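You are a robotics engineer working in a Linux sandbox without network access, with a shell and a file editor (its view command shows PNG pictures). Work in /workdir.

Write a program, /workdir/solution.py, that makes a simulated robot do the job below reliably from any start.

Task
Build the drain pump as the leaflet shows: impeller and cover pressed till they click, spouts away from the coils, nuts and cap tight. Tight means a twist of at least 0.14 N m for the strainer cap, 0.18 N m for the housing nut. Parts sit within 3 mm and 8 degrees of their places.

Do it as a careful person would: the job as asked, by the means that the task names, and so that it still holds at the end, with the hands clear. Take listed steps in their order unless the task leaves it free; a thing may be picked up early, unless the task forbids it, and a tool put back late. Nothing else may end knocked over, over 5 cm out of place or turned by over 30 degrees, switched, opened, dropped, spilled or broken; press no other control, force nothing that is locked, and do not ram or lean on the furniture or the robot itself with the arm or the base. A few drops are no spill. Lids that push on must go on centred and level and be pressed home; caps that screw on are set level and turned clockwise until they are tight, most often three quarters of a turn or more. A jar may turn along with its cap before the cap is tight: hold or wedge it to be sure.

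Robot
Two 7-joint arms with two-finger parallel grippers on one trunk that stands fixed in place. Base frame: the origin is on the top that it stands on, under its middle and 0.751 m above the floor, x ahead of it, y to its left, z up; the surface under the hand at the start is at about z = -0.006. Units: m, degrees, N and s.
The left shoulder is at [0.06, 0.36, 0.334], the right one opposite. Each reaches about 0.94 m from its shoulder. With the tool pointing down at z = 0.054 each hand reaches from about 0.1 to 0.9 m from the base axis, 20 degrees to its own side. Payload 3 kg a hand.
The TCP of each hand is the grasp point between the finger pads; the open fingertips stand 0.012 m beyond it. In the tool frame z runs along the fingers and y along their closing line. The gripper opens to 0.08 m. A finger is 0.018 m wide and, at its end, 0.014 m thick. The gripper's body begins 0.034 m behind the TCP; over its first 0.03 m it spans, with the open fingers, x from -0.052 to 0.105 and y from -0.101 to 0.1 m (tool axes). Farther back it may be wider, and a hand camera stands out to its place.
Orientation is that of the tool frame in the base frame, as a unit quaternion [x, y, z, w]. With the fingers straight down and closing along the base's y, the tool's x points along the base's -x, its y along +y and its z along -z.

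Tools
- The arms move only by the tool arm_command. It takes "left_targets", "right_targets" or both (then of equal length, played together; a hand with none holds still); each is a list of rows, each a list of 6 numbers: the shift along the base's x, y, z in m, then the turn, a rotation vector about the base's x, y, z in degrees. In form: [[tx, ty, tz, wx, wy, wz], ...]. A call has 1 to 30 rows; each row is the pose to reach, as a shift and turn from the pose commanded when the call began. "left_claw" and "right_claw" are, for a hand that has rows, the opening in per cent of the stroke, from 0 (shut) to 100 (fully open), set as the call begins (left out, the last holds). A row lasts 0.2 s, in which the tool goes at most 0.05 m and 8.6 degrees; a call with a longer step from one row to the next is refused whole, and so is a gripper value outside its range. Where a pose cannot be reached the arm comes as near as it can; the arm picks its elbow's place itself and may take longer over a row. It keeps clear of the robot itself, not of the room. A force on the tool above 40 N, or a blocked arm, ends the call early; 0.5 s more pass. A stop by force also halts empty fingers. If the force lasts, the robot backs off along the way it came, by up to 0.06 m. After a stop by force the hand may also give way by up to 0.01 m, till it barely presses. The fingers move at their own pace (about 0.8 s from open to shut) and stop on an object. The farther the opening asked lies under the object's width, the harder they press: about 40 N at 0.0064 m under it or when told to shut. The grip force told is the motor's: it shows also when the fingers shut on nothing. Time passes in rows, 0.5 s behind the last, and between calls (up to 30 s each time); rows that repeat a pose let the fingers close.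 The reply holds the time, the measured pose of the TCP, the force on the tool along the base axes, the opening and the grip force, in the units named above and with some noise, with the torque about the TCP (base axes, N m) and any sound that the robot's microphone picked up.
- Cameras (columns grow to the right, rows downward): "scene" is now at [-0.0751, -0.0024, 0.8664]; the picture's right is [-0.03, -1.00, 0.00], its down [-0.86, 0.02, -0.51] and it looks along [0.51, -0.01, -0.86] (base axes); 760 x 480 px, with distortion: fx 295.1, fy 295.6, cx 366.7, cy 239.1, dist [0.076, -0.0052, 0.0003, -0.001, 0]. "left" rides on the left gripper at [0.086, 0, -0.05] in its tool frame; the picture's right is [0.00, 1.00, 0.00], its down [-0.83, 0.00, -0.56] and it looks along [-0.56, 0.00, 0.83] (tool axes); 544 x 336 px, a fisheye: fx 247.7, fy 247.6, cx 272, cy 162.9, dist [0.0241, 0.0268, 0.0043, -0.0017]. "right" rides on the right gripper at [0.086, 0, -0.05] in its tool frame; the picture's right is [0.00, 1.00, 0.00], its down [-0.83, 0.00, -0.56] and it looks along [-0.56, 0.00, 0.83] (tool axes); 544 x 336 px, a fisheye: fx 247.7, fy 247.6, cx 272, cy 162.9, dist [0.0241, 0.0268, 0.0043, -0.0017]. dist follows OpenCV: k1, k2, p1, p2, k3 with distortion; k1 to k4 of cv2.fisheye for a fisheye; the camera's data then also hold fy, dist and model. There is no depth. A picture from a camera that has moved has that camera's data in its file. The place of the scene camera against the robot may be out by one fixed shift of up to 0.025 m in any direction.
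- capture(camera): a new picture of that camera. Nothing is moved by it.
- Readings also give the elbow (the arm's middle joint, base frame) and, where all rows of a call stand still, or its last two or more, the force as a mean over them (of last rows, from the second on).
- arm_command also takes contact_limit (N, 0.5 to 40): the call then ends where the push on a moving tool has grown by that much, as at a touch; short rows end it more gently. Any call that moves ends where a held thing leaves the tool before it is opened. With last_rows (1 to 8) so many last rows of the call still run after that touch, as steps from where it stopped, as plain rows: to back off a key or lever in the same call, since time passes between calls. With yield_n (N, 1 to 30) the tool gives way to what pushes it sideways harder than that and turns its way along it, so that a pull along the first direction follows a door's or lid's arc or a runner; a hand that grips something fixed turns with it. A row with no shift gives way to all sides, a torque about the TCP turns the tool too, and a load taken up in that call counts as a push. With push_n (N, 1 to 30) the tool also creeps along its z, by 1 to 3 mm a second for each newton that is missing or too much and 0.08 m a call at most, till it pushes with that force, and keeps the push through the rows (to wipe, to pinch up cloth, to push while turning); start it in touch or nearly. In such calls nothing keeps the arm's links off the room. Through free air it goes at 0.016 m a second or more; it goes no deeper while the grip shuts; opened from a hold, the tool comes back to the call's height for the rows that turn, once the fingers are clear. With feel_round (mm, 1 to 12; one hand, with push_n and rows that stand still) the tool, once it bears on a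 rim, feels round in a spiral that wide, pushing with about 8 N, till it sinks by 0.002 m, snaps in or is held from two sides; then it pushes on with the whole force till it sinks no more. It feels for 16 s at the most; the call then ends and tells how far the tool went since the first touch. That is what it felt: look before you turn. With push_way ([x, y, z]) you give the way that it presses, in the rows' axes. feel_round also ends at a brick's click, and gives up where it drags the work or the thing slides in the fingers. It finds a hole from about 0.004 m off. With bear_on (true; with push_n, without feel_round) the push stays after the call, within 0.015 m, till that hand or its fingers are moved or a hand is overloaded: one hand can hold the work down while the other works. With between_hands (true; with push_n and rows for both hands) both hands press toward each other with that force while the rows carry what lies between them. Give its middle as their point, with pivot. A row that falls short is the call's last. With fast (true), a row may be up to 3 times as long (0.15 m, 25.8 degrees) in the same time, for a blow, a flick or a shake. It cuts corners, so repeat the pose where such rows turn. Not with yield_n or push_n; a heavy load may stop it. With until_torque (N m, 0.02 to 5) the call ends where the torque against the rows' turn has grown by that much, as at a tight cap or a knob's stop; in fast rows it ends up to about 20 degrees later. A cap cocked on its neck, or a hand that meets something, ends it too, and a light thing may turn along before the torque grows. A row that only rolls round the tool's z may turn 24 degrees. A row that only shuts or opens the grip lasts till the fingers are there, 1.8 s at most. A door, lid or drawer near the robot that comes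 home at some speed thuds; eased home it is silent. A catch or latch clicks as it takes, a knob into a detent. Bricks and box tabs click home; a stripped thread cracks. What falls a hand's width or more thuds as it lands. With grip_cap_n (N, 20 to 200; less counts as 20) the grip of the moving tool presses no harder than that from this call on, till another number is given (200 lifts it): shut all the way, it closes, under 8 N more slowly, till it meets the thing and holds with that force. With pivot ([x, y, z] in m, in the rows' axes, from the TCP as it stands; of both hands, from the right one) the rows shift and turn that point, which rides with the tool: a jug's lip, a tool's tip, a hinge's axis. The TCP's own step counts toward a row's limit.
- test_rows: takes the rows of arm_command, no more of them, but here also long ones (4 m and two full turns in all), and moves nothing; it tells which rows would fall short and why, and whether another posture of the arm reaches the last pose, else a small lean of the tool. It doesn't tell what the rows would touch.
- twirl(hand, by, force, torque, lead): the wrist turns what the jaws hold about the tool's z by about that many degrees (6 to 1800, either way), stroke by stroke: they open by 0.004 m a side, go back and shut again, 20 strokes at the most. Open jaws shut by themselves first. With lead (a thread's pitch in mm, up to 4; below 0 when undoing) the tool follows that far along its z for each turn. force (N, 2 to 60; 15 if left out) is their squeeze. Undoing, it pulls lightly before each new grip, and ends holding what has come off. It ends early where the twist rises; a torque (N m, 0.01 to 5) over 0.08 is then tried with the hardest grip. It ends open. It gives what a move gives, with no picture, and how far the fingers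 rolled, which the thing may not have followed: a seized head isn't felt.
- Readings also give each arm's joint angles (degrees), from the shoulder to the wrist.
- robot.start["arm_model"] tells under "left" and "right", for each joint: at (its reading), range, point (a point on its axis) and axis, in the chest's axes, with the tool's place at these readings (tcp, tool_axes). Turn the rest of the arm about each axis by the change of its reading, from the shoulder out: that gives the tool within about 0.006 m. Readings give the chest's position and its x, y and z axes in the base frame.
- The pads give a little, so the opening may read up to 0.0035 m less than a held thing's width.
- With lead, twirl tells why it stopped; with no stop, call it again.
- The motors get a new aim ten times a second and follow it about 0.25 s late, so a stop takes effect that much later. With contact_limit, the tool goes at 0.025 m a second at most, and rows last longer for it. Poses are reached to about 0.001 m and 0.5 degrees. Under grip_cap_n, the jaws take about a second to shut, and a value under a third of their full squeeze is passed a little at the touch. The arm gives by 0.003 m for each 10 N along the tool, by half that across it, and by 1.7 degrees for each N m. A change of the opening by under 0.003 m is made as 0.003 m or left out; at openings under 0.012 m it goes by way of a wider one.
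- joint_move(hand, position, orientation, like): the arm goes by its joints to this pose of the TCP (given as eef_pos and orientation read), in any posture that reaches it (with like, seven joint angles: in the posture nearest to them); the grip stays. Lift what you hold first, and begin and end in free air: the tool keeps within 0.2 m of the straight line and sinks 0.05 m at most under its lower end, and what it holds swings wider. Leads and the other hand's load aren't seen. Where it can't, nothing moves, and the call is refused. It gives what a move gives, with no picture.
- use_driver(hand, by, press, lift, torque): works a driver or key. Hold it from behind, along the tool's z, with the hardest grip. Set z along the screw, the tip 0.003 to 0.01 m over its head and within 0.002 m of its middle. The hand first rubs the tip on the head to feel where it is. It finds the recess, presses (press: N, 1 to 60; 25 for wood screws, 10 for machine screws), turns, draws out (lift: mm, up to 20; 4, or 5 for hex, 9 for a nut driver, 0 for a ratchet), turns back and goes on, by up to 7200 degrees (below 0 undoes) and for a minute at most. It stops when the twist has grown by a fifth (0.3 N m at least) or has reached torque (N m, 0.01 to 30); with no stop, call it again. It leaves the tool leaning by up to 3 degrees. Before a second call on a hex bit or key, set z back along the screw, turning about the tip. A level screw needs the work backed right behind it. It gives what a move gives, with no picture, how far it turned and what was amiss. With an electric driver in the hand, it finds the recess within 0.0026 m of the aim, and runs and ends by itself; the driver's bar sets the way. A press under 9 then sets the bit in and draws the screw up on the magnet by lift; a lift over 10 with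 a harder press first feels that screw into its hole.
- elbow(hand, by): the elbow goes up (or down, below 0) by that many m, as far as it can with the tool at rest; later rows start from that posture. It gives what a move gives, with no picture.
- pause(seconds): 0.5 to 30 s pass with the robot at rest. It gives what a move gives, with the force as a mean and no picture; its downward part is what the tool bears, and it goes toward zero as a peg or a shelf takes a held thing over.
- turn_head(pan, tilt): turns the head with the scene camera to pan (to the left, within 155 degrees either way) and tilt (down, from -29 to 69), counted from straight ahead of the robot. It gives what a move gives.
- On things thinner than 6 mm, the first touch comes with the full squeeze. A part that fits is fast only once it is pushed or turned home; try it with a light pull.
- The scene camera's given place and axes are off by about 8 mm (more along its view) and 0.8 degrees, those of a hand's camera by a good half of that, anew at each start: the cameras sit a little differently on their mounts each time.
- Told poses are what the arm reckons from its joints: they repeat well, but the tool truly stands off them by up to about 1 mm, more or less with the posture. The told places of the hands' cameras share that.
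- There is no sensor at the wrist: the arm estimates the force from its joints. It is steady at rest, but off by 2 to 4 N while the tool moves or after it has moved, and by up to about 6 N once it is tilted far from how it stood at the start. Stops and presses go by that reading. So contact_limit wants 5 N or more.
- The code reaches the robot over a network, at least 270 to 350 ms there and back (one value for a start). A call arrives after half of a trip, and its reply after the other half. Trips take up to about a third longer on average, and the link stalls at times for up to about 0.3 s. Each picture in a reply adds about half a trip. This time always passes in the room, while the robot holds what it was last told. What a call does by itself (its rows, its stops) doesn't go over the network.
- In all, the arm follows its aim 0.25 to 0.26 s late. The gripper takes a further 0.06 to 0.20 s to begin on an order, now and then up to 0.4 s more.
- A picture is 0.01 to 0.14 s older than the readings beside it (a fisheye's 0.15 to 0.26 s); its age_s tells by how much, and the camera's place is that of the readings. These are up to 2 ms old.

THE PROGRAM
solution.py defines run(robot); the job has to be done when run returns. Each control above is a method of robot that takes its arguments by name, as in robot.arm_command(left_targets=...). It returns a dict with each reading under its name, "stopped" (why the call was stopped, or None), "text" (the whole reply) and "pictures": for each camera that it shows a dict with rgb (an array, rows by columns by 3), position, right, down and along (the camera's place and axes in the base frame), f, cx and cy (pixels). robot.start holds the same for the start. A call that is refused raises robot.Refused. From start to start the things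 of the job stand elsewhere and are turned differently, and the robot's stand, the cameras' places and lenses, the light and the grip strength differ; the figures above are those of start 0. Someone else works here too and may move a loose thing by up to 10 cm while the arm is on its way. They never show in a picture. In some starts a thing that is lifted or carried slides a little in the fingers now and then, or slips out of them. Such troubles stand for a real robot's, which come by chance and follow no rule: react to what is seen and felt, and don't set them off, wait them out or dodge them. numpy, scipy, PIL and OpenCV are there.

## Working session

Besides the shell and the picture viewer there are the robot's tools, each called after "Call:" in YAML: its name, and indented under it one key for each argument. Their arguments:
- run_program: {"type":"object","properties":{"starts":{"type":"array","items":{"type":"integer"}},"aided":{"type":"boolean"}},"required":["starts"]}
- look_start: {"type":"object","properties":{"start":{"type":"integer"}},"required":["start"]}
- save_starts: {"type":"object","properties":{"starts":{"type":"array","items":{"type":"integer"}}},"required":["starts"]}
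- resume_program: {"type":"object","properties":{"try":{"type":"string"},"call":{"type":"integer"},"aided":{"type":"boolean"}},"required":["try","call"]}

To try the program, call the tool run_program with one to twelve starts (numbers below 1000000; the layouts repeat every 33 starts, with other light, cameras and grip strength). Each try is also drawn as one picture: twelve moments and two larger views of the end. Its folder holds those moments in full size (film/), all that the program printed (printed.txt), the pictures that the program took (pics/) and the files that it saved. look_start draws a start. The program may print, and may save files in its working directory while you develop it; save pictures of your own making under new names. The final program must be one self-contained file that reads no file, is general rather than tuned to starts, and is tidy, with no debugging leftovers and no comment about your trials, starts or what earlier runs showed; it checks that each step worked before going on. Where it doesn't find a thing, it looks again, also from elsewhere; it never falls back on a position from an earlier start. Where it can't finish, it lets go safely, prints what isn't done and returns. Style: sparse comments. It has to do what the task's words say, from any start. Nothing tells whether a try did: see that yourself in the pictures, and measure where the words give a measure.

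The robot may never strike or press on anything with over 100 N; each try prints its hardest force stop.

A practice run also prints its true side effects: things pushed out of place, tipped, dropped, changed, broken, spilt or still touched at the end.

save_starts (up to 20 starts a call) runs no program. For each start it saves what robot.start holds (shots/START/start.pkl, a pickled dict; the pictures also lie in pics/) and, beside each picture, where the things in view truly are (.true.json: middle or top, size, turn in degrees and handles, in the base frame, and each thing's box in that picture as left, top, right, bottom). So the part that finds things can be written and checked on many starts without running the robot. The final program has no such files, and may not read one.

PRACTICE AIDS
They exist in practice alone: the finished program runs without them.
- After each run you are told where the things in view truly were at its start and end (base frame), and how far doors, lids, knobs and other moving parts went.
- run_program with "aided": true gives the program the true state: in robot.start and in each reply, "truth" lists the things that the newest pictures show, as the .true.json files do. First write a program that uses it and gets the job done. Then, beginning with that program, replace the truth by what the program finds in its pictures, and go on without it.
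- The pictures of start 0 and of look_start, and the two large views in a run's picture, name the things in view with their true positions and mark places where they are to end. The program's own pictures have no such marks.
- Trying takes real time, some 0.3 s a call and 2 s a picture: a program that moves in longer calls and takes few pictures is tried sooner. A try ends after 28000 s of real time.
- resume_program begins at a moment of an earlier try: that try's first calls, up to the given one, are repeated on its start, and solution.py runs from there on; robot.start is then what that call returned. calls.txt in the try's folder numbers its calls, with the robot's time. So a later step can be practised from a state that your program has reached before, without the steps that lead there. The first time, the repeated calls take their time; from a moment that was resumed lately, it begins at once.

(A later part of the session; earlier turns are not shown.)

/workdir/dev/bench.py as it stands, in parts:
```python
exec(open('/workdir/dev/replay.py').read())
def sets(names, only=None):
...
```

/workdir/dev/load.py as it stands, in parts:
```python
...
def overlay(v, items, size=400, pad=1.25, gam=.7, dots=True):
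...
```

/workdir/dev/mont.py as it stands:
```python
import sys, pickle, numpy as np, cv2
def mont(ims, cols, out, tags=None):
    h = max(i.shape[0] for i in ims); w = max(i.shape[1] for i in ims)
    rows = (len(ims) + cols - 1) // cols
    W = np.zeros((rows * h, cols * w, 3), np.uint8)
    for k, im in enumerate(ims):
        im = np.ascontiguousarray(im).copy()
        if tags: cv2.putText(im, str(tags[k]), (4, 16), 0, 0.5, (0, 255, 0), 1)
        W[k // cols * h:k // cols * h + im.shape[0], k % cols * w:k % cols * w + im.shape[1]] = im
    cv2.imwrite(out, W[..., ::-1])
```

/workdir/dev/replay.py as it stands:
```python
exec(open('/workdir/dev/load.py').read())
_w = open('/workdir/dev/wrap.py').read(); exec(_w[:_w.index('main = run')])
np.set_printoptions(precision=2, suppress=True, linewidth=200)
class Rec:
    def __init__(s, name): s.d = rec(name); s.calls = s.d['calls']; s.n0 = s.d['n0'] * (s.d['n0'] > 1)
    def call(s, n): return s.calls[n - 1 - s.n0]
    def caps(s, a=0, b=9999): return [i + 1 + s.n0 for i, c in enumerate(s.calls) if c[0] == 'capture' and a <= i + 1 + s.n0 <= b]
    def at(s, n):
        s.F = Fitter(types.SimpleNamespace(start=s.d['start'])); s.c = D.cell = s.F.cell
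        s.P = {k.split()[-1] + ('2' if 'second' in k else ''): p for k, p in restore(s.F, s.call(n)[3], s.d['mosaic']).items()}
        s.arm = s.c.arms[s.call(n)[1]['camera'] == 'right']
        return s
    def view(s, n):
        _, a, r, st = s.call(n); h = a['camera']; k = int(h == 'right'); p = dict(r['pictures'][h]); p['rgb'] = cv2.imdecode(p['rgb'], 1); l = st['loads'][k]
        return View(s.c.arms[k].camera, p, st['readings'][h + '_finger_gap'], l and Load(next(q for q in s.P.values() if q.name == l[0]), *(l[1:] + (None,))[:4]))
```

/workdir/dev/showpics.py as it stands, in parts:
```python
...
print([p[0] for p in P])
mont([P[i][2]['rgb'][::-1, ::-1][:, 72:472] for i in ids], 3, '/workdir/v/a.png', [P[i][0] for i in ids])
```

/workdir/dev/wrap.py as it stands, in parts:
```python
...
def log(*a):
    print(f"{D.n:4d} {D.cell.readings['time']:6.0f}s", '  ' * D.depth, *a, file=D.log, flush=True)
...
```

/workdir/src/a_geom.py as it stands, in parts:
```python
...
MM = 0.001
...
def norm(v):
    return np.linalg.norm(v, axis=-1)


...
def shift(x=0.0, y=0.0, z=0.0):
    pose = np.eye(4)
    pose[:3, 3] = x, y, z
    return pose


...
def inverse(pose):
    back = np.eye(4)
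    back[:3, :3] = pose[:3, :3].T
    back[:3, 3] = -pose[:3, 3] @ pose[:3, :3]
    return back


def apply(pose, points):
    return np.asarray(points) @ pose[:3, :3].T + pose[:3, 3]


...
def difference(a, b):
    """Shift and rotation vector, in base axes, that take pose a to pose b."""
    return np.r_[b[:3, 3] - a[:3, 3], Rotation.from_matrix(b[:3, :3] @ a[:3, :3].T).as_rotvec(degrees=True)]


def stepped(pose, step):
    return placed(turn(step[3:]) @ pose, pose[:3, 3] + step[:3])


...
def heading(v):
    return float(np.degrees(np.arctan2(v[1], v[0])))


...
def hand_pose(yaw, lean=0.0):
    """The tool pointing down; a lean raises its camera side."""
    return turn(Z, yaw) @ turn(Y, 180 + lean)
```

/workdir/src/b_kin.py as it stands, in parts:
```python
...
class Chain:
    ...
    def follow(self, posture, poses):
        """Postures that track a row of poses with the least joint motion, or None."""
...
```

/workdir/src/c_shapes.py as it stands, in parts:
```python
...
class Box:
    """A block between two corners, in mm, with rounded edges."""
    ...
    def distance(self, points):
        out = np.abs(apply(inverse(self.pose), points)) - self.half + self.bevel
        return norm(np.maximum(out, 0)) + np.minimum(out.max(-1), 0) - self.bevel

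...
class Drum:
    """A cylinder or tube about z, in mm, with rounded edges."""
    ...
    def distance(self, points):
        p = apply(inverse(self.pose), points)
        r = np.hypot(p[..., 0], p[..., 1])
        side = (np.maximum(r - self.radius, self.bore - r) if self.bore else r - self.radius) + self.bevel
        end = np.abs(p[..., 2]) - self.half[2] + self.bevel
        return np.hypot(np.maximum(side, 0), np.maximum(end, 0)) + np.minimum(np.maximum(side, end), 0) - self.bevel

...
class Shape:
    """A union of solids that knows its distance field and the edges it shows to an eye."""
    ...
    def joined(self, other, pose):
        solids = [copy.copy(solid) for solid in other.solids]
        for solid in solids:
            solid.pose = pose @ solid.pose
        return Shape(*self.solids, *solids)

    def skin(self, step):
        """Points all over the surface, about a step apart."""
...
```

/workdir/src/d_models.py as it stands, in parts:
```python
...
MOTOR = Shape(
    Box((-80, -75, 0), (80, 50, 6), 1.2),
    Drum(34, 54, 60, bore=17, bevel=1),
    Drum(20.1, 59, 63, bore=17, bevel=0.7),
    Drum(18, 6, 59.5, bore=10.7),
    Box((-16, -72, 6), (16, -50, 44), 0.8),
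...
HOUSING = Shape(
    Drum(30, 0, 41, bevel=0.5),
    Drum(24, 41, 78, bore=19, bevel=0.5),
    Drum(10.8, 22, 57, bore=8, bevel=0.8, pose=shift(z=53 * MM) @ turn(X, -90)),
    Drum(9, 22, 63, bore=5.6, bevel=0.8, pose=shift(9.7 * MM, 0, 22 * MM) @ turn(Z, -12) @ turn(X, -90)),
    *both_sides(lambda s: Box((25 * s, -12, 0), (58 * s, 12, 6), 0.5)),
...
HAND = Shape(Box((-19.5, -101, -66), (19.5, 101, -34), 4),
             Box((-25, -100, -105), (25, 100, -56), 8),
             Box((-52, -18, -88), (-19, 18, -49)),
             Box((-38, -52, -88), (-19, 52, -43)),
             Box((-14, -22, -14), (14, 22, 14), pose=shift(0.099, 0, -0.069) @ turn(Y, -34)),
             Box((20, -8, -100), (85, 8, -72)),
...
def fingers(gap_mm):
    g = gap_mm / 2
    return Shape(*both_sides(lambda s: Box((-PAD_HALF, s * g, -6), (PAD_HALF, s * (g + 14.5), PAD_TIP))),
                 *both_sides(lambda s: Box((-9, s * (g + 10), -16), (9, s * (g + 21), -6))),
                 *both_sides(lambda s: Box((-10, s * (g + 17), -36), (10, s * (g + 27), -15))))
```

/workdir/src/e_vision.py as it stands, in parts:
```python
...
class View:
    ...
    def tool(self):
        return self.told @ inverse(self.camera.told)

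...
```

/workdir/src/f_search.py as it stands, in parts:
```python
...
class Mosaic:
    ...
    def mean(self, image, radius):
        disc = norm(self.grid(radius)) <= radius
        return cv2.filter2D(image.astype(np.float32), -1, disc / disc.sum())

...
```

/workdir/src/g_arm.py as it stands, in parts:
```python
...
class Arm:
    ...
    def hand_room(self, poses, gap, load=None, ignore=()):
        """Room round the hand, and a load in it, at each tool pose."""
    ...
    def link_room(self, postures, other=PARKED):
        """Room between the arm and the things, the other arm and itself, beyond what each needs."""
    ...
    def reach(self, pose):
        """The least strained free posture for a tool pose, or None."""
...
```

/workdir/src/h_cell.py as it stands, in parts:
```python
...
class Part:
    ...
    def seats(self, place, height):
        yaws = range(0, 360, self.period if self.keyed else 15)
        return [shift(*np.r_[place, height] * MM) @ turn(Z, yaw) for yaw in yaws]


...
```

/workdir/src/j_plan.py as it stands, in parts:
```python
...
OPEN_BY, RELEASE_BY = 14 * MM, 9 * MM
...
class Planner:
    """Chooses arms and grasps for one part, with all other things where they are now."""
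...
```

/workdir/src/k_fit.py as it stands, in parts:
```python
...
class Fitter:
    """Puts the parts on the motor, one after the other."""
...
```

```bash
cd /workdir; cat > dev/probe_an.py <<'F'
exec(open('/workdir/dev/replay.py').read())
import re, collections
R = Rec('031_66'); F = Fitter(types.SimpleNamespace(start=R.d['start'])); c = F.cell; arm = c.arms[1]; c.headroom = -1; c.leaflet.pose = None
O = [o for s in (66, 67, 69) for o in pickle.load(open(f'/workdir/runs/031_start{s}/probe.pkl', 'rb'))]
B = []; why = collections.Counter()
for name, q, poses, text in O:
    m = re.search(r'fall short: row (\d+).*?\(row \d+: (.*?);', text)
    why[name, m and re.sub(r'\d+', '#', m[2])[:50], m and int(m[1]) == 1] += 1
    if m and 'body' in m[2] and int(m[1]) > 1:
        k = int(m[1]) - 1; st = difference(arm.chain.tool(q), poses[0])
        tr = arm.chain.follow(q, [stepped(arm.chain.tool(q), st * s) for s in np.linspace(0, 1, 8)] + list(poses[:k + 1]))
        if tr is not None: B.append((name, tr[-1], tr[-2]))
pickle.dump(B, open('/tmp/B.pkl', 'wb'))
for k, v in sorted(why.items(), key=str): print(k, v)
for name in ('other', 'own', 'mast'):
    Q = np.array([b[1] for b in B if b[0] == name]); r = arm.link_room(Q) / MM
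    print(name, len(Q), 'my link_room at first refused row: pct', np.percentile(r, [0, 5, 25, 50, 75, 95, 100]))
F
python3 dev/probe_an.py
```

```text
('mast', "the arm would meet the robot's body", False) 125
('mast', "the arm would meet the robot's body", True) 11
('mast', 'joint # at its end (# is at the shoulder)', False) 2
('mast', 'joint # at its end (# is at the shoulder)', True) 4
('mast', 'joint #, # at its end (# is at the shoulder)', False) 2
('mast', 'the arm would meet the other arm', False) 2
('mast', 'the arm would meet the other arm', True) 2
('mast', None, None) 202
('other', "the arm would meet the robot's body", False) 308
('other', "the arm would meet the robot's body", True) 6
('other', 'joint # at its end (# is at the shoulder)', False) 1
('other', 'joint # at its end (# is at the shoulder)', True) 15
('other', 'joint #, # at its end (# is at the shoulder)', False) 1
('other', 'joint #, # at its end (# is at the shoulder)', True) 3
('other', 'the arm is stretched', True) 71
('other', 'the arm would meet the other arm', False) 265
('other', 'the arm would meet the other arm', True) 1
('other', None, None) 1
('own', "the arm would meet the robot's body", False) 173
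('own', "the arm would meet the robot's body", True) 8
('own', 'joint # at its end (# is at the shoulder)', False) 119
('own', 'joint # at its end (# is at the shoulder)', True) 1
('own', 'joint #, # at its end (# is at the shoulder)', False) 117
('own', 'joint #, # at its end (# is at the shoulder)', True) 2
other 278 my link_room at first refused row: pct [-90.67 -52.06 -17.14  -0.97   9.49  20.24  24.62]
own 7 my link_room at first refused row: pct [-2.08 -1.92 -0.92  4.62 10.15 11.7  12.04]
mast 80 my link_room at first refused row: pct [-86.65 -78.64 -62.86 -42.62 -37.46 -28.97 -11.75]
```

```bash
cd /workdir; cat > dev/probe_an2.py <<'F'
exec(open('/workdir/dev/replay.py').read())
import re
O = [o for s in (66, 67, 69) for o in pickle.load(open(f'/workdir/runs/031_start{s}/probe.pkl', 'rb'))]
P0 = {'other': (0.06, .36), 'own': (.06, -.36), 'mast': (0, 0)}
zs = [0.01, 0.05, 0.1, 0.16, 0.25]; im = np.full((3 * 330, 5 * 260, 3), 255, np.uint8)
for name, q, poses, text in O:
    m = re.search(r'fall short: row (\d+).*?\(row \d+: (.*?);', text)
    if m and 'meet' in m[2] and int(m[1]) > 1:
        p = poses[int(m[1]) - 1]
        if p[2, 2] > -0.999: continue
        o = np.array([zs.index(round(p[2, 3], 2)) * 260 + 20, list(P0).index(name) * 330 + (100 if name == 'other' else 165)])
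        px = lambda v: tuple((o + (v[:2] - P0[name]) * (800, -800)).astype(int).tolist())
        col = (255, 0, 0) if 'body' in m[2] else (0, 0, 255)
        cv2.line(im, px(apply(p, [0, -.1, 0])), px(apply(p, [0, .1, 0])), (255, 190, 190) if 'body' in m[2] else (190, 190, 255)); cv2.circle(im, px(p[:3, 3]), 2, col, -1); cv2.circle(im, px(apply(p, [.1, 0, 0])), 2, (0, 160, 0), -1)
        for r in (2, 80, 160): cv2.circle(im, tuple(o.tolist()), r, (0, 0, 0))
cv2.imwrite('/workdir/v/a.png', im[..., ::-1])
F
python3 dev/probe_an2.py && echo ok
```

```text
ok
```

View /workdir/v/a.png

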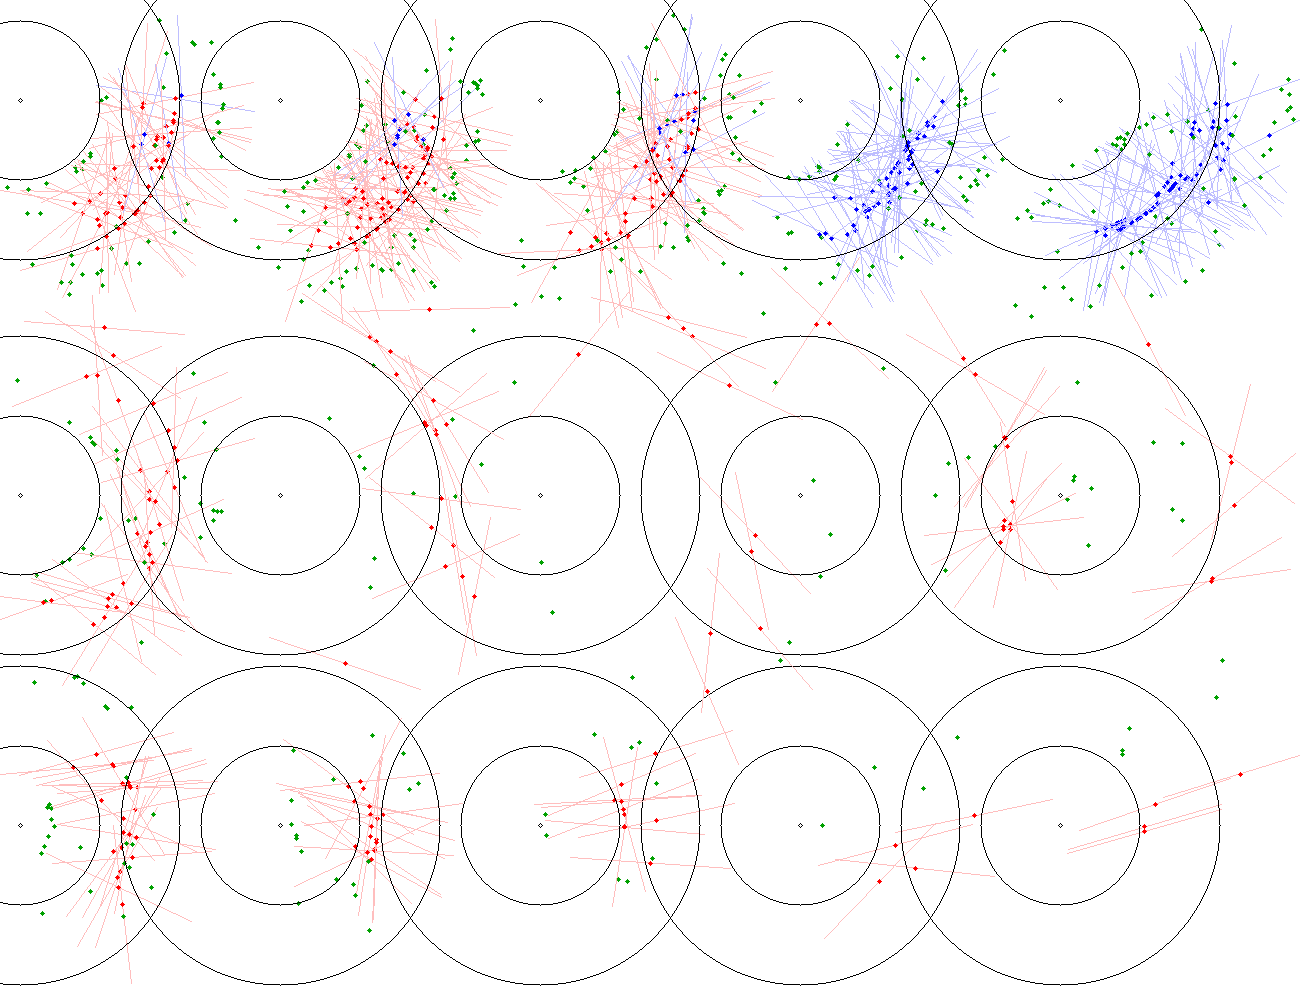

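```bash
cd /workdir; cat > dev/probe_an3.py <<'F'
exec(open('/workdir/dev/replay.py').read())
import re
from scipy.optimize import least_squares
O = [o for s in (66, 67, 69) for o in pickle.load(open(f'/workdir/runs/031_start{s}/probe.pkl', 'rb'))]
def get(nm, word):
    out = []
    for name, q, poses, text in O:
        m = re.search(r'fall short: row (\d+).*?\(row \d+: (.*?);', text)
        if name == nm and m and word in m[2] and int(m[1]) > 1: out.append((poses[int(m[1]) - 1] + poses[int(m[1]) - 2]) / 2)
    return np.array(out)
def boxd(p, lo, hi): return norm(p - np.clip(p, lo, hi))
T = get('other', 'body'); base = np.array([.06, .36, 0])
def pts(T, P): return P @ T[:, :3, :3].transpose(0, 2, 1) + T[:, None, :3, 3]
def model(x, T, base):
    xf, yf, h, L, zc, r, xc, rf, zf = x / 1000
    lo, hi = (-.16, -yf, -.1), (xf, yf, h)
    a = boxd(pts(T, np.linspace((xc, -L, zc), (xc, L, zc), 21)) - base, lo, hi).min(1) - r
    b = boxd(pts(T, np.array([[0, 0, zf]])) - base, lo, hi).min(1) - rf
    return np.minimum(a, b) * 1000, a < b
for x0 in ([72, 95, 140, 60, -70, 60, 0, 30, 0], [90, 95, 140, 80, -50, 40, 0, 60, 0]):
    f = least_squares(lambda x: np.r_[model(x, T, base)[0], .05 * (x - x0)], x0, loss='soft_l1', f_scale=3); r, w = model(f.x, T, base)
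    print(f.x, w.mean(), np.percentile(r, [0, 2, 10, 50, 90, 98, 100]))
    print('own', np.percentile(model(f.x, get('own', 'body'), base * (1, -1, 1))[0], [0, 10, 25, 50, 75, 90, 100]))
def m2(x, T):
    cx, cz, R, L, zc, xc, cx2, cz2 = x / 1000
    P = pts(T, np.linspace((xc, -L, zc), (xc, L, zc), 21)) - base; S = np.linspace((cx, 0, cz), (cx2, 0, cz2), 15)
    return (norm(P[:, :, None] - S).min((1, 2)) - R) * 1000
x0 = [0, 70, 150, 60, -70, 0, -80, 50]; f = least_squares(lambda x: np.r_[m2(x, T), .05 * (x - x0)], x0, loss='soft_l1', f_scale=3); print('capsule', f.x, np.percentile(m2(f.x, T), [0, 2, 10, 50, 90, 98, 100]))
R = Rec('031_66'); F = Fitter(types.SimpleNamespace(start=R.d['start'])); c = F.cell; arm = c.arms[1]; c.headroom = -1; c.leaflet.pose = None; Q = []
for name, q, poses, text in O:
    m = re.search(r'fall short: row (\d+).*?\(row \d+: (.*?);', text)
    if m and 'other arm' in m[2] and int(m[1]) > 1:
        k = int(m[1]) - 1; st = difference(arm.chain.tool(q), poses[0])
        tr = arm.chain.follow(q, [stepped(arm.chain.tool(q), st * s) for s in np.linspace(0, 1, 8)] + list(poses[:k + 1]))
        if tr is not None: Q.append(tr[-1])
print('other arm', len(Q), np.percentile(arm.link_room(np.array(Q)) / MM, [0, 5, 25, 50, 75, 95, 100]))
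F
python3 dev/probe_an3.py
```

```text
[  4.44   3.79 158.55  36.83 -83.41 160.36  13.33 151.34 -69.77] 0.961038961038961 [-39.63 -28.56 -17.75   0.25  15.92  90.46 175.94]
own [-33.51 -15.17   1.38  34.43  85.98 116.22 156.63]
[232.48 303.93 304.4  308.11  26.59   0.    42.91   0.   -61.62] 1.0 [-0. -0. -0. -0. -0. -0. -0.]
own [-0.   -0.   -0.   -0.   -0.   -0.   31.83]
capsule [ -0.74 132.86 173.44  32.2  -81.73  13.79 -80.6   50.51] [-39.   -31.87 -18.37   0.3   13.5   86.69 181.18]
other arm 241 [-82.32 -59.66 -43.08 -33.07 -22.91 -12.88   1.54]
```

```bash
cd /workdir; cat > dev/probe_an4.py <<'F'
s_ = open('/workdir/dev/probe_an3.py').read(); exec(s_[:s_.index('def model')])
im = np.full((3 * 220, 760, 3), 255, np.uint8)
for p in T:
    if p[2, 2] > -0.999 or p[2, 3] > .11: continue
    v = p[:3, 3] - base; k = [0.01, 0.05, 0.1].index(round(p[2, 3], 2)); b = heading(v); rel = (heading(p[:3, 0]) - b) % 360
    col = cv2.applyColorMap(np.uint8([[(b + 90) / 130 * 255]]), cv2.COLORMAP_JET)[0, 0].tolist()
    cv2.circle(im, (int(rel * 2) + 30, int(k * 220 + 210 - (norm(v[:2]) - .13) * 2000)), 3, col, -1)
for k in range(3):
    for r in (140, 160, 180, 200, 220):
        y = k * 220 + 210 - (r - 130) * 2; cv2.line(im, (30, y), (750, y), (200, 200, 200)); cv2.putText(im, str(r), (0, y), 0, .4, (0, 0, 0))
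for a in range(0, 361, 90): cv2.line(im, (30 + 2 * a, 0), (30 + 2 * a, 660), (200, 200, 200))
cv2.imwrite('/workdir/v/a.png', im)
F
python3 dev/probe_an4.py && echo ok
```

```text
ok
```

View /workdir/v/a.png

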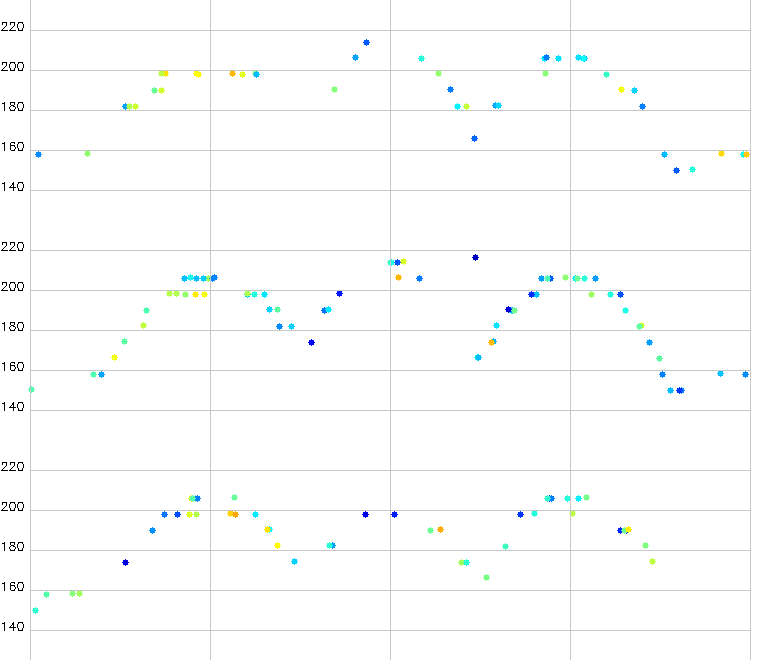

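```bash
cd /workdir; cat > dev/probe_an5.py <<'F'
exec(open('/workdir/dev/replay.py').read())
R = Rec('031_66'); F = Fitter(types.SimpleNamespace(start=R.d['start'])); c = F.cell; arm = c.arms[1]; c.headroom = -1; c.leaflet.pose = None
B = pickle.load(open('/tmp/B.pkl', 'rb'))
for r_, h, bv in ((88, 140, 0), (91, 150, 10), (91, 165, 25), (91, 180, 40), (91, 200, 60)):
    ARM_FOOT = Shape(Drum(r_, -100, h, bevel=bv), Drum(62, 0, 300), Box((-155, -95, -10), (10, 95, 40)), Box((-140, -65, 0), (0, 65, 110)))
    for name in ('other', 'own'):
        Q = np.array([b[1] for b in B if b[0] == name]); r = arm.link_room(Q) / MM
        print(r_, h, name, len(Q), np.percentile(r, [5, 25, 50, 75, 90, 97, 100]))
Q = np.array([b[1] for b in B if b[0] != 'mast']); r = arm.link_room(Q) / MM
for i in np.argsort(-r)[:6]: print(r[i].round(1), Q[i], arm.chain.tool(Q[i])[:3, 3] / MM, arm.chain.tool(Q[i])[:3, 2])
for s, n in ((68, 408), (70, 537), (73, 384), (85, 146), (75, 339)):
    R = Rec(f'030_{s}'); cl = R.call(n); h = [k for k in cl[1] if 'targets' in k][0].split('_')[0]; a = c.arms[h == 'right']
    q = np.array(next(u[2][h + '_joint angles'] for u in R.calls[n - 2::-1] if isinstance(u[2], dict) and h + '_joint angles' in u[2]))
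    tr = a.chain.follow(q, [stepped(a.chain.tool(q), np.array(st)) for st in cl[1][h + '_targets']]); print(s, (a.link_room(tr) / MM)[-9:])
F
python3 dev/probe_an5.py
```

```text
88 140 other 278 [-52.06 -19.3  -10.11  -5.58  -2.2   -0.3    5.47]
88 140 own 7 [-20.2  -17.69 -15.25 -11.07  -7.54  -6.87  -6.58]
91 150 other 278 [-52.06 -20.52 -13.11  -8.58  -5.18  -3.39   3.63]
91 150 own 7 [-23.2  -20.69 -18.25 -14.07 -10.54  -9.87  -9.58]
91 165 other 278 [-52.06 -20.52 -13.26  -8.62  -5.19  -3.4    1.61]
91 165 own 7 [-23.2  -20.69 -18.25 -14.07 -10.54  -9.87  -9.58]
91 180 other 278 [-52.06 -20.74 -13.26  -8.67  -5.23  -3.47   1.54]
91 180 own 7 [-23.2  -20.69 -18.25 -14.07 -10.54  -9.87  -9.58]
91 200 other 278 [-52.06 -21.17 -13.33  -9.06  -5.23  -3.47   1.54]
91 200 own 7 [-23.2  -20.69 -18.25 -14.07 -10.54  -9.87  -9.58]
1.5 [ 60.5   49.12  22.71 106.83  41.57   8.   -85.81] [166.83 300.93  10.01] [-0.27  0.42 -0.87]
0.3 [ 82.76  32.3   -4.55 116.51  -3.24  45.55  55.37] [181.05 169.29  50.  ] [ 0.03 -0.26 -0.97]
-0.0 [  65.25   41.91   12.02   96.08   33.12   42.19 -148.33] [176.44 324.01 100.  ] [-0.45  0.22 -0.87]
-1.8 [ 68.14  43.11  10.22 101.44  13.96  32.53 -84.47] [183.31 297.87  50.  ] [-0.22  0.13 -0.97]
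-3.3 [ 76.77  31.28  -1.99 111.18   1.69  37.57  21.08] [222.81 240.52 100.  ] [-0.  0. -1.]
-3.4 [ 75.87  38.68   3.27 116.14  -4.78  25.3  -92.28] [167.42 218.19  10.01] [-0.  0. -1.]
68 [ 17.57  11.21   6.04   2.39  -1.96  -1.02  -5.43 -18.28 -19.47]
70 [ 40.    27.47  -0.96 -26.92 -33.01]
73 [ 5.    1.75 -2.21 -5.49 -6.69]
85 [  1.33  -7.7  -14.16  -4.98  16.66  40.    40.    40.    40.  ]
75 [-7.62 -7.55 -3.31  2.76 10.32 19.06]
```

```bash
cd /workdir; cat dev/plan2.py dev/fake.py; python3 - <<'F'
exec(open('/workdir/dev/load.py').read())
np.set_printoptions(precision=1)
P = MOTOR.joined(HOUSING, shift(z=.06)); pts = np.r_[HAND.skin(4*MM), fingers(34).skin(3*MM)]
for s in (-1, 1):
  for z in (93, 95):
    for b in (0, 180):
        print(s, z, b, np.array([P.distance(apply(shift(s*.062, 0, z*MM) @ hand_pose((0 if s > 0 else 180) + b + a), pts)).min() for a in range(-60, 61, 10)]) / MM)
F
```

```text
# planner test on recorded scenes
_n = __name__; __name__ = 'x'
exec(open('/workdir/dev/bench.py').read())
def plan_all(F, tag):
    c = F.cell; out = f'{tag}:'; t0 = time.time()
    for a in c.arms:
        c.readings[a.side + '_joint angles'] = PARKED
    for p in list(c.loose):
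        out += ' | ' + p.name.split()[-1][:3] + ('_' if p.pose is not None and tilt(p.pose) > 45 else '')
        try:
            for _ in range(4):
                if p.pose is None: out += ' ?'; p.place = p.places[-1]; break
                pl = Planner(F.scout, p); pick, goals = pl.next_move(); lean = (180 - tilt(pick.grasp)) * np.sign(pick.grasp[2, 0] + 1e-6)
                if pick.cost > 4.5 or goals or '>' in out[-3:]: out += f' {pick.arm.side[0].upper()}{lean:.0f}:{pick.cost:.1f}'
                g = pl.delivery(pick.arm, pick.grasp, pick.width, goals or pl.seats(), pick.posture)[2]; p.pose = g.pose
                if goals is None:
                    p.place = min(p.places, key=lambda q: norm(apply(inverse(c.pump.pose), g.pose[:3, 3])[:2] / MM - q)); break
                if tilt(p.pose) < 45: p.pose = placed(swing(p.pose[:3, 2], Z) @ p.pose, goals[0].pose[:3, 3])
                out += '>' + '_' * (tilt(p.pose) > 45)
            pl = Planner(F.scout, p)
            if p.twist:
                a, q, st = pl.stroke(apply(c.pump.pose, np.r_[p.place, p.home + 27] * MM), p.grips[0][1] * MM + .009)
                if st < 65: out += f' s{a.side[0]}{st:.0f}/{a.strain(q)[0]:.1f}'
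            if p.clicks: pl.push(apply(c.pump.pose, np.r_[p.place, p.home] * MM + p.shape.high * Z), p.push_gap * MM)
        except Trouble as e: out += f' !!!{e}'
        c.pump.shape = c.pump.shape.joined(p.shape, p.seats(p.place, p.home)[0]); c.loose.remove(p); c.fitted.append(p)
    print(re.sub(r' \| \w+(?= \||$)', '', out), round(time.time() - t0), flush=True)
import re
if _n == '__main__':
  for nm in sys.argv[1:]:
    if '_' not in nm:
        exec(open('/workdir/dev/plan_test.py').read().split('\n', 1)[1].split("if __name__")[0]); exec(open('/workdir/dev/fake.py').read())
        plan_all(setup(int(nm))[0], nm); continue
    poses = {}
    for _, R, p, V, t in sets([nm]):
        R.F.scout.look_at = lambda *a, **k: V[:]; R.F.scout.inspect(p, p.pose); poses[p.name] = p.pose
    for p in R.c.loose: p.pose = poses.get(p.name)
    plan_all(R.F, nm)
# kinematic stand-in for the robot
class Fake:
    class Refused(Exception): pass
    def __init__(s, start):
        s.start = start; s.r = {k: v for k, v in start.items() if k != 'pictures'}; s.r['text'] = ''; s.n = {}
        s.ch = {h: Chain(start, h) for h in ('left', 'right')}
        s.mount = {h: inverse(quat_pose(start, h)) @ cam_pose(start['pictures'][h]) for h in s.ch}
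    def set(s, h, q):
        T = s.ch[h].tool(q); s.r[h + '_joint angles'] = list(q); s.r[h + '_eef_pos'] = list(T[:3, 3]); s.r[h + '_orientation'] = list(Rotation.from_matrix(T[:3, :3]).as_quat())
    def count(s, k): s.n[k] = s.n.get(k, 0) + 1
    def joint_move(s, hand, position, orientation, like):
        s.count('joint'); s.set(hand, np.array(like)); return dict(s.r)
    def test_rows(s, **a): return dict(s.r)
    def arm_command(s, **a):
        s.count('rows')
        for h in s.ch:
            if h + '_targets' in a:
                T = quat_pose(s.r, h); Q = s.ch[h].follow(s.r[h + '_joint angles'], [stepped(T, np.array(x)) for x in a[h + '_targets']])
                if Q is None: print('FAKE: rows out of reach'); s.count('SHORT')
                else: s.set(h, Q[-1])
                if h + '_claw' in a: s.r[h + '_finger_gap'] = a[h + '_claw'] * .0008
        return dict(s.r)
    def capture(s, camera):
        s.count('pic'); p = dict(s.start['pictures'][camera]); T = quat_pose(s.r, camera) @ s.mount[camera]
        p.update(position=T[:3, 3], right=T[:3, 0], down=T[:3, 1], along=T[:3, 2]); return dict(s.r, pictures={camera: p})
-1 93 0 [-2.4 -2.5  3.2  6.4 14.2 14.2 13.5 14.2 14.2 10.2  4.1 -2.5 -2.4]
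-1 93 180 [-2.5 -2.4 -2.  -2.  -2.  -0.8  0.2 -0.9 -2.  -2.  -2.  -2.4 -2.5]
-1 95 0 [-2.4 -2.5  4.1  8.2 14.7 14.7 14.7 14.7 14.7 10.2  4.1 -2.5 -2.4]
-1 95 180 [-2.5 -2.4  0.   0.   0.   0.   0.3  0.   0.   0.   0.  -2.4 -2.5]
1 93 0 [-2.4 -2.5  4.1 10.2 14.2 14.2 13.5 14.2 14.2  6.4  3.2 -2.5 -2.4]
1 93 180 [-2.5 -2.4 -2.  -2.  -2.  -0.8  0.2 -0.9 -2.  -2.  -2.  -2.4 -2.5]
1 95 0 [-2.4 -2.5  4.1 10.2 14.7 14.7 14.7 14.7 14.7  8.2  4.1 -2.5 -2.4]
1 95 180 [-2.5 -2.4  0.   0.   0.   0.   0.3  0.   0.   0.   0.  -2.4 -2.5]
```

```bash
cd /workdir; grep -n "TROUBLE" runs/030_start{67,69,70,75,85}/log.txt | grep -v "way is out\|install" | sed -E 's/runs.030_start//; s/.log.txt:[0-9]+://; s/ +/ /g' | cut -c1-120; python3 dev/lg.py 030_69 190 260 m | grep -v "claw\|inspect\|next_move" | cut -c1-170 | head -42
```

```text
67 129 254s take TROUBLE it is no longer where it was
67 456 932s hover TROUBLE its place is out of reach with this grasp
67 456 932s insert TROUBLE its place is out of reach with this grasp
70 402 813s hover TROUBLE the arm did not arrive: stopped (right hand): the held thing left the tool; the commanded pose
70 402 813s insert TROUBLE the arm did not arrive: stopped (right hand): the held thing left the tool; the commanded pos
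70 636 1255s take TROUBLE the fingers did not close on it properly
70 652 1276s take TROUBLE the fingers did not close on it properly
85 200 406s take TROUBLE the fingers did not close on it properly
85 521 1080s hover TROUBLE its place is out of reach with this grasp
85 521 1080s insert TROUBLE its place is out of reach with this grasp
191 take -> err [-0.14 -1.54 -0.48] tilt 0.1/0 yaw -0.2/-94.0
194 check_load -> err [-0.83 -1.16 -0.65] tilt 0.2/0 yaw -4.4/-98.0
195  l 5 [0.1 -0.8 -20 -0 0 -0.1] {cl: 8} at [-20.1 10.8 122.3] F [-0.3 -1.3 1.4] Tz 0.0 gap 0.005 42.9
196  l 2 [0 0 -8 0 -0 0.] {cl: 8} at [-20.0 11.1 113.9] F [-0.2 -1.5 1.8] Tz 0.0 gap 0.005 43.1
197  l 1 [0 0 -1.5 0 -0 0.] {cl: 6} at [-20.2 11.8 113.0] F [-0.3 -1.5 1.9] Tz 0.1 gap 0.005 42.9
198  l 4 [0 0 -5.5 0 -0 0.] {cl: 6} at [-20.0 11.2 106.6] F [0.0 -1.4 0.9] Tz 0.0 gap 0.005 43.6
198 sink -> -0.5
204 review -> 4.6 err [-1.26 0 -0.59] tilt 4.7/6 yaw -124.4/-99.0 TRUE on pump [-0.08 1.92 62.5] home 60 tilt 6 yaw 25.0
204 nudge
207  l 12 [0 -0 -47 0 0 -0.] {cl: 6} at [-0.2 0.3 74.6] F [-1.2 -0.3 2.4] Tz -0.0 gap 0.0676 0.0
208  l 5 [-7.9 3.6 0 -0 -0 0.] {cl: 5} at [0.7 -7.8 74.8] F [1.7 -0.8 1.8] Tz -0.1 gap 0.0679 1.0
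209  l 9 [15.8 -7.2 0 -0 -0 0.] {cl: 5} at [-2.1 8.9 74.7] F [-1.5 0.7 2.1] Tz 0.0 gap 0.0678 1.8
210  l 5 [-7.9 3.6 0 -0 -0 0.] {cl: 5} at [-0.1 -0.2 75.2] F [-0.3 -1.4 1.3] Tz -0.0 gap 0.0676 0.1
215 review -> 2.8 err [-1.47 -0.32 0.71] tilt 2.2/2 yaw -124.4/-98.0 TRUE on pump [-0.35 0.53 60.5] home 60 tilt 2 yaw 26.0
215 recover
219 review -> 2.4 err [-1.31 -0.21 0.49] tilt 1.8/2 yaw -124.6/-98.0 TRUE on pump [-0.35 0.53 60.5] home 60 tilt 2 yaw 26.0
219 nudge
222  l 12 [0 -0 -47 0 0 -0.] {cl: 6} at [-0.4 -0.0 75.2] F [-0.7 -0.1 2.9] Tz 0.1 gap 0.0676 0.1
223  l 5 [-4.0 7.6 0 -0 0 -0.] {cl: 5} at [-3.9 -7 75.5] F [1.5 -4.0 1.5] Tz 0.0 gap 0.0679 1.2
224  l 9 [8.1 -15.3 0 -0 0 -0.] {cl: 5} at [3.8 7.4 75.4] F [-0.7 0.2 1.3] Tz 0.0 gap 0.0677 0.2
225  l 5 [-4.0 7.6 0 -0 0 -0.] {cl: 5} at [-0.4 0.4 75.0] F [0.2 -1.9 1.1] Tz 0.0 gap 0.0676 0.1
230 review -> 2.6 err [-1.47 -0.12 0.71] tilt 1.9/2 yaw -124.4/-98.0 TRUE on pump [-0.62 -0.85 60.5] home 60 tilt 2 yaw 26.0
230 recover
234 review -> 2.1 err [-1.12 -0.33 0.61] tilt 1.0/2 yaw -124.2/-98.0 TRUE on pump [-0.62 -0.85 60.5] home 60 tilt 2 yaw 26.0
234 nudge
237  l 12 [0 -0 -47 0 0 0.] {cl: 6} at [-0.8 0.0 75.7] F [-1.0 -0.9 1.9] Tz -0.0 gap 0.0676 0.0
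238  l 5 [-8.2 2.8 0 0 0 -0.] {cl: 5} at [1.6 -8.2 75.4] F [1.5 -0.9 2.2] Tz 0.0 gap 0.0678 0.7
239  l 9 [16.4 -5.7 0 0 0 -0.] {cl: 5} at [-2.6 8.2 75.8] F [-2.1 0.3 1.0] Tz -0.0 gap 0.0677 0.1
240  l 5 [-8.2 2.8 0 0 0 -0.] {cl: 5} at [-0.4 0.1 75.9] F [-0.2 0.0 1.0] Tz 0.0 gap 0.0676 0.1
245 review -> 1.8 err [-1.04 -0.44 0.58] tilt 0.3/2 yaw -124.4/-98.0 TRUE on pump [-0.62 -0.85 60.5] home 60 tilt 2 yaw 26.0
245 install -> DONE seal TRUE on pump [-0.62 -0.85 60.5] home 60 tilt 2 yaw 26.0
245 install ======== housing
259  r 9 [-0.1 0.1 -45 0 -0 0.] {cl: 8} at [360 -553.7 79.9] F [-1.5 -1.6 1.3] Tz -0.0 gap 0.062 0.0
```

```bash
cd /workdir; python3 dev/lg.py 030_70 625 637 v | cut -c1-170 | tail -9; python3 dev/lg.py 030_85 190 200 v | cut -c1-170 | tail -10;  python3 dev/lg.py 030_67 446 457 v | cut -c1-170 | grep -v "^... *[lr] "; python3 dev/lg.py 030_85 505 521 v | cut -c1-170| grep -v "^... *[lr] "
python3 - <<'F'
exec(open('/workdir/dev/replay.py').read())
ims=[]
for nm, n, k in (('030_70', 636, 'strainer'), ('030_85', 200, 'impeller')):
    R = Rec(nm).at(n); v = R.view(n); p = R.P[k]
    ims += [overlay(v, [(p.shape, p.pose)], 300, 1.6), overlay(v, [(p.shape, p.pose)], 300, 1.6, dots=False)]
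cv2.imwrite('/workdir/v/a.png', np.hstack(ims)[..., ::-1]); print('ok')
F
```

```text
630  r 1 [0 0 0 0 0 0.] {claw: 32.5} at [271.5 350 88.5] F [2.2 0.7 0.9] Tz 0.0 gap 0.0256 0.0
632  r 5 [-60.5 43.3 4.6 -5.1 -20.4 2.1] {} at [212.1 393.1 92.7] F [3.8 -0.2 1.6] Tz 0.0 gap 0.0256 0.0
633 refine take 0.82
634  r 9 [-5.5 8.6 -43.7 0 -0 0.] {cl: 8} at [212.4 392.9 92.6] F [3.8 -0.1 1.7] Tz 0.0 gap 0.0256 0.1 right hand out of reach approached as far as the arm can: row 1 (ro
635  r 1 [0 0 0 0 0 0.] {claw: 0.0} at [212.4 392.9 92.5] F [3.9 0.0 1.7] Tz 0.0 gap 0.0 19.0
636 refine take 0.79
636 take TROUBLE the fingers did not close on it properly
636 recover
637  r 1 [0 0 0 0 0 0.] {claw: 11.3} at [212.4 392.9 92.5] F [4.0 0.2 1.6] Tz 0.0 gap 0.0101 0.0
194 inspect -> True err [-0.03 0.46 0.38] tilt 13.8/14 yaw 52.2/171.0
194 next_move -> left cost 2.1 lean 24 direct
194 take
195  l 1 [0 0 0 0 0 0.] {claw: 64.4} at [423.4 566.3 114.5] F [-1.3 -0.7 0.0] Tz 0.0 gap 0.052 0.1
197 refine take 0.64
198  l 10 [0.8 -0.3 -45 -0 -0 -0.] {cl: 8} at [415.9 561 19.2] F [-0.2 1.0 0.5] Tz 0.0 gap 0.052 0.1
199  l 1 [0 0 0 0 0 0.] {claw: 0.0} at [415.9 560.9 19.3] F [-0.2 1.1 0.5] Tz 0.0 gap 0.0335 37.0
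200 refine take 0.29
200 take TROUBLE the fingers did not close on it properly
200 recover
447 find_pump -> True pump err [0.48 -1.24 1.31 0.79]
453 refine follow_pump 0.65
453 follow_pump -> 2 pump err [-0.3 -0.37 0.14 0.49]
456 see_load -> 0.46 err [-0.65 -0.01 1.2] tilt 2.1/0 yaw -63.4/33.0
456 see_load -> 0.58 err [14.94 13.44 -3.46] tilt 11.5/0 yaw -64.7/33.0
456 see_load -> 0.48 err [-0.52 0.04 1.14] tilt 1.3/0 yaw -63.4/33.0
456 see_load -> 0.43 err [-0.98 -0.07 0.18] tilt 12.8/0 yaw -63.4/33.0
456 see_load -> 0.45 err [1.62 0.84 1.1] tilt 6.1/0 yaw -63.4/33.0
456 check_load -> err [13.92 12.66 -5.05] tilt 14.2/0 yaw -64.7/33.0
456 refine follow_pump 0.41
456 follow_pump -> 1 pump err [0.68 0.46 0.14 0.34]
456 hover TROUBLE its place is out of reach with this grasp
456 insert TROUBLE its place is out of reach with this grasp
456 recover
508 refine follow_pump 0.67
508 follow_pump -> 2 pump err [-0.33 -0.27 0.41 0.17]
508 refine review 0.76
508 review -> -0.6 err [0.54 -0.47 -0.39] tilt 1.0/0 yaw 153.2/-10.0 TRUE on pump [0.64 0 66.] home 66 tilt 0 yaw -163.0
508 install -> DONE first housing nut TRUE on pump [0.64 0 66.] home 66 tilt 0 yaw -163.0
508 install ======== second housing nut
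514 recognise -> second housing nut 3 0.69 err [0.11 -1.02 0.3] tilt 0.6/0 yaw -0.0/-45.0
514 inspect -> True err [0.11 -1.02 0.3] tilt 0.0/0 yaw 0.0/-45.0
514 next_move -> right cost 1.9 lean 12 direct
514 take
517 refine take 0.67
520 refine take 0.56
520 see_load -> 0.58 err [-0.45 0.17 1.02] tilt 0.1/0 yaw 0.2/-45.0
521 take -> err [0.05 -0.06 0.2] tilt 0.2/0 yaw 0.1/-45.0
521 insert
521 hover
521 hover TROUBLE its place is out of reach with this grasp
521 insert TROUBLE its place is out of reach with this grasp
521 recover
521 set_down
521 hover
ok
```

View /workdir/v/a.png

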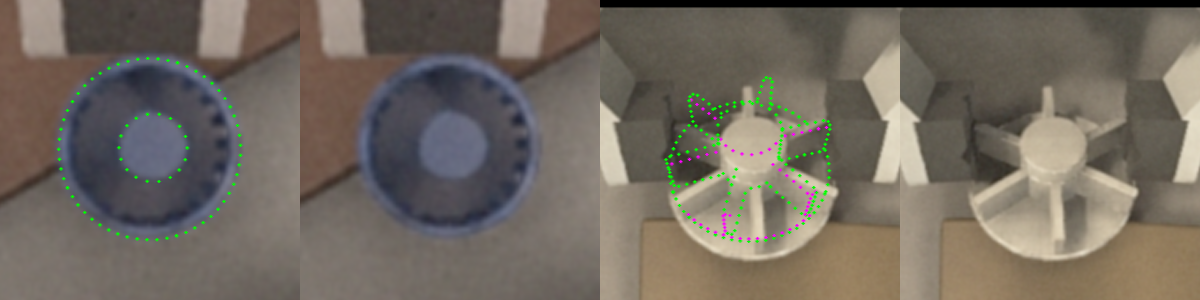

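```bash
cd /workdir; cat > dev/stats.py <<'F'
import sys, re, glob, collections, numpy as np
np.set_printoptions(precision=2, suppress=True, linewidth=220)
vec = lambda s: np.array(s.split(), float)
S = collections.defaultdict(lambda: collections.defaultdict(list))
for d in sorted(d for r in sys.argv[1:] for d in glob.glob(f'/workdir/runs/{r}_start*')):
    part = None; m = None
    for l in open(d + '/log.txt'):
        if '========' in l: part = l.split()[-1]
        if not part: continue
        s = S[part]
        if 'refine follow_pump' in l: s['pump'].append(float(l.split()[-1]))
        if 'refine take' in l: s['take'].append(float(l.split()[-1]))
        if 'refine review' in l: s['rev'].append(float(l.split()[-1]))
        if 'sink ->' in l: s['sink'].append(float(l.split()[-2]))
        if 'feel_round' in l: s['feel'].append(1)
        if k := re.search(r'follow_pump -> 1 pump err \[(.*?)\]', l): s['perr'].append(vec(k[1]))
        if k := re.search(r'check_load -> err \[(.*?)\]', l): s['lerr'].append(np.linalg.norm(vec(k[1])[:2]))
        if k := re.search(r'review -> ([-\d.]+) err \[(.*?)\] tilt ([\d.]+)/(\d+).*TRUE on pump \[(.*?)\] home ([\d.]+)', l):
            s['h'].append((float(k[1]), vec(k[5])[2] - float(k[6]), int(k[4]))); s['zerr'].append(vec(k[2])[2]); s['terr'].append(float(k[3]) - int(k[4]))
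for p, s in S.items():
    lo = lambda k: np.sort(s[k])[:3]
    print(f"{p}: pump {lo('pump')} take {lo('take')} rev {lo('rev')} sinks {len(s['sink'])} short {[x for x in s['sink'] if x > 2.5]} feel {len(s['feel'])} load err {np.sort(s['lerr'])[::-1][:3]} perr {np.abs(s['perr']).max(0) if s['perr'] else ''}")
    if s['h']: print(f"    z {np.mean(s['zerr']):.1f}+-{np.std(s['zerr']):.1f} tilt max {np.max(s['terr']):.1f};", '; '.join(f"{t:g}: {min(v):.1f}..{max(v):.1f}" for t in sorted({h[1] for h in s['h']}) for v in [[h[0] for h in s['h'] if h[1] == t]]))
F
python3 dev/stats.py 030; python3 - <<'F'
exec(open('/workdir/dev/replay.py').read())
R = Rec('030_85'); n = R.caps(521)[0]; R.at(n); a = R.arm; l = a.load; pl = Planner(R.F.scout, l.part)
for g in pl.seats():
    t = g.pose @ inverse(l.pose); room = a.hand_room([shift(z=z) @ t for z in np.linspace(0, g.rise, 4)], l.width + RELEASE_BY, ignore=[l.part]).min()
    if room > -.002: q = a.reach(t); print(round(heading(t[:3,0])), round(room / MM, 1), q, None if q is None else a.link_room(q))
F
```

```text
rotor: pump [0.58 0.62 0.62] take [0.61 0.61 0.63] rev [0.55 0.58 0.59] sinks 8 short [] feel 0 load err [1.46 1.02 0.74] perr [1.35 0.52 0.56 0.96]
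    z -0.6+-0.2 tilt max 2.2; 0: -0.9..0.1
bearing: pump [0.55 0.58 0.58] take [0.08 0.44 0.58] rev [0.58 0.61 0.61] sinks 8 short [] feel 1 load err [1.46 1.16 1.05] perr [1.37 0.62 0.56 0.61]
    z 0.4+-0.5 tilt max 1.6; 0.5: -0.0..1.3; 1.5: 1.5..2.4; 2.5: 2.7..3.9
impeller: pump [0.58 0.59 0.61] take [0.29 0.53 0.62] rev [0.59 0.6  0.61] sinks 8 short [] feel 0 load err [1.55 1.33 0.96] perr [1.25 0.97 0.56 0.77]
    z 0.2+-0.4 tilt max 0.9; -1: -1.0..-0.1; 0: 0.1..1.3; 1: 0.4..0.4
seal: pump [0.57 0.58 0.59] take [0.45 0.62 0.71] rev [0.64 0.65 0.69] sinks 8 short [] feel 0 load err [2.16 1.56 1.43] perr [1.42 1.09 0.56 0.89]
    z 0.4+-0.6 tilt max 3.1; -0.5: 0.2..0.5; 0.5: 1.1..3.1; 1.5: 2.2..2.9; 2.5: 3.1..5.2; 3.5: 4.3..4.3
housing: pump [0.54 0.55 0.57] take [0.5  0.56 0.63] rev [0.61 0.65 0.66] sinks 8 short [] feel 4 load err [1.24 1.21 1.14] perr [1.43 0.73 0.56 0.76]
    z -0.2+-0.2 tilt max 0.7; 0: -0.9..0.5
nut: pump [0.33 0.41 0.44] take [0.41 0.45 0.46] rev [0.62 0.66 0.66] sinks 13 short [] feel 3 load err [18.82  9.76  9.54] perr [1.49 0.88 0.56 1.  ]
    z 0.2+-0.6 tilt max 2.0; 0: -1.0..0.5; 2: 2.5..2.5; 5: 4.8..7.1; 6: 5.5..7.0
strainer: pump [0.6  0.6  0.61] take [0.48 0.49 0.5 ] rev [0.43 0.46 0.47] sinks 9 short [] feel 3 load err [1.19 1.17 1.11] perr [2.23 1.34 0.56 0.44]
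    z -0.4+-0.9 tilt max 3.8; 5: -1.4..6.1
cap: pump [0.59 0.61 0.69] take [0.64 0.8 ] rev [0.71 0.73 0.76] sinks 1 short [] feel 0 load err [0.92] perr [0.07 0.33 0.13 0.27]
    z -1.1+-0.3 tilt max 2.0; -1.5: -2.4..-2.4; 4.5: 4.0..4.4
cover: pump [0.56 0.63 0.64] take [0.8  0.86] rev [0.82 0.88] sinks 1 short [] feel 0 load err [0.67] perr [0.56 0.19 0.13 0.57]
    z -0.2+-0.1 tilt max 1.6; 0: 0.0..0.0; 1: 1.1..1.1
-72 4.7 None None
-57 12.1 None None
-42 15.5 None None
-27 15.5 None None
-12 15.5 None None
3 12.1 [ 81.43  30.67  -3.68 114.21 -17.93  33.36 -90.  ] [0.]
18 4.7 [  81.06   29.97   -3.81  116.42  -17.84   28.72 -105.  ] [0.]
```

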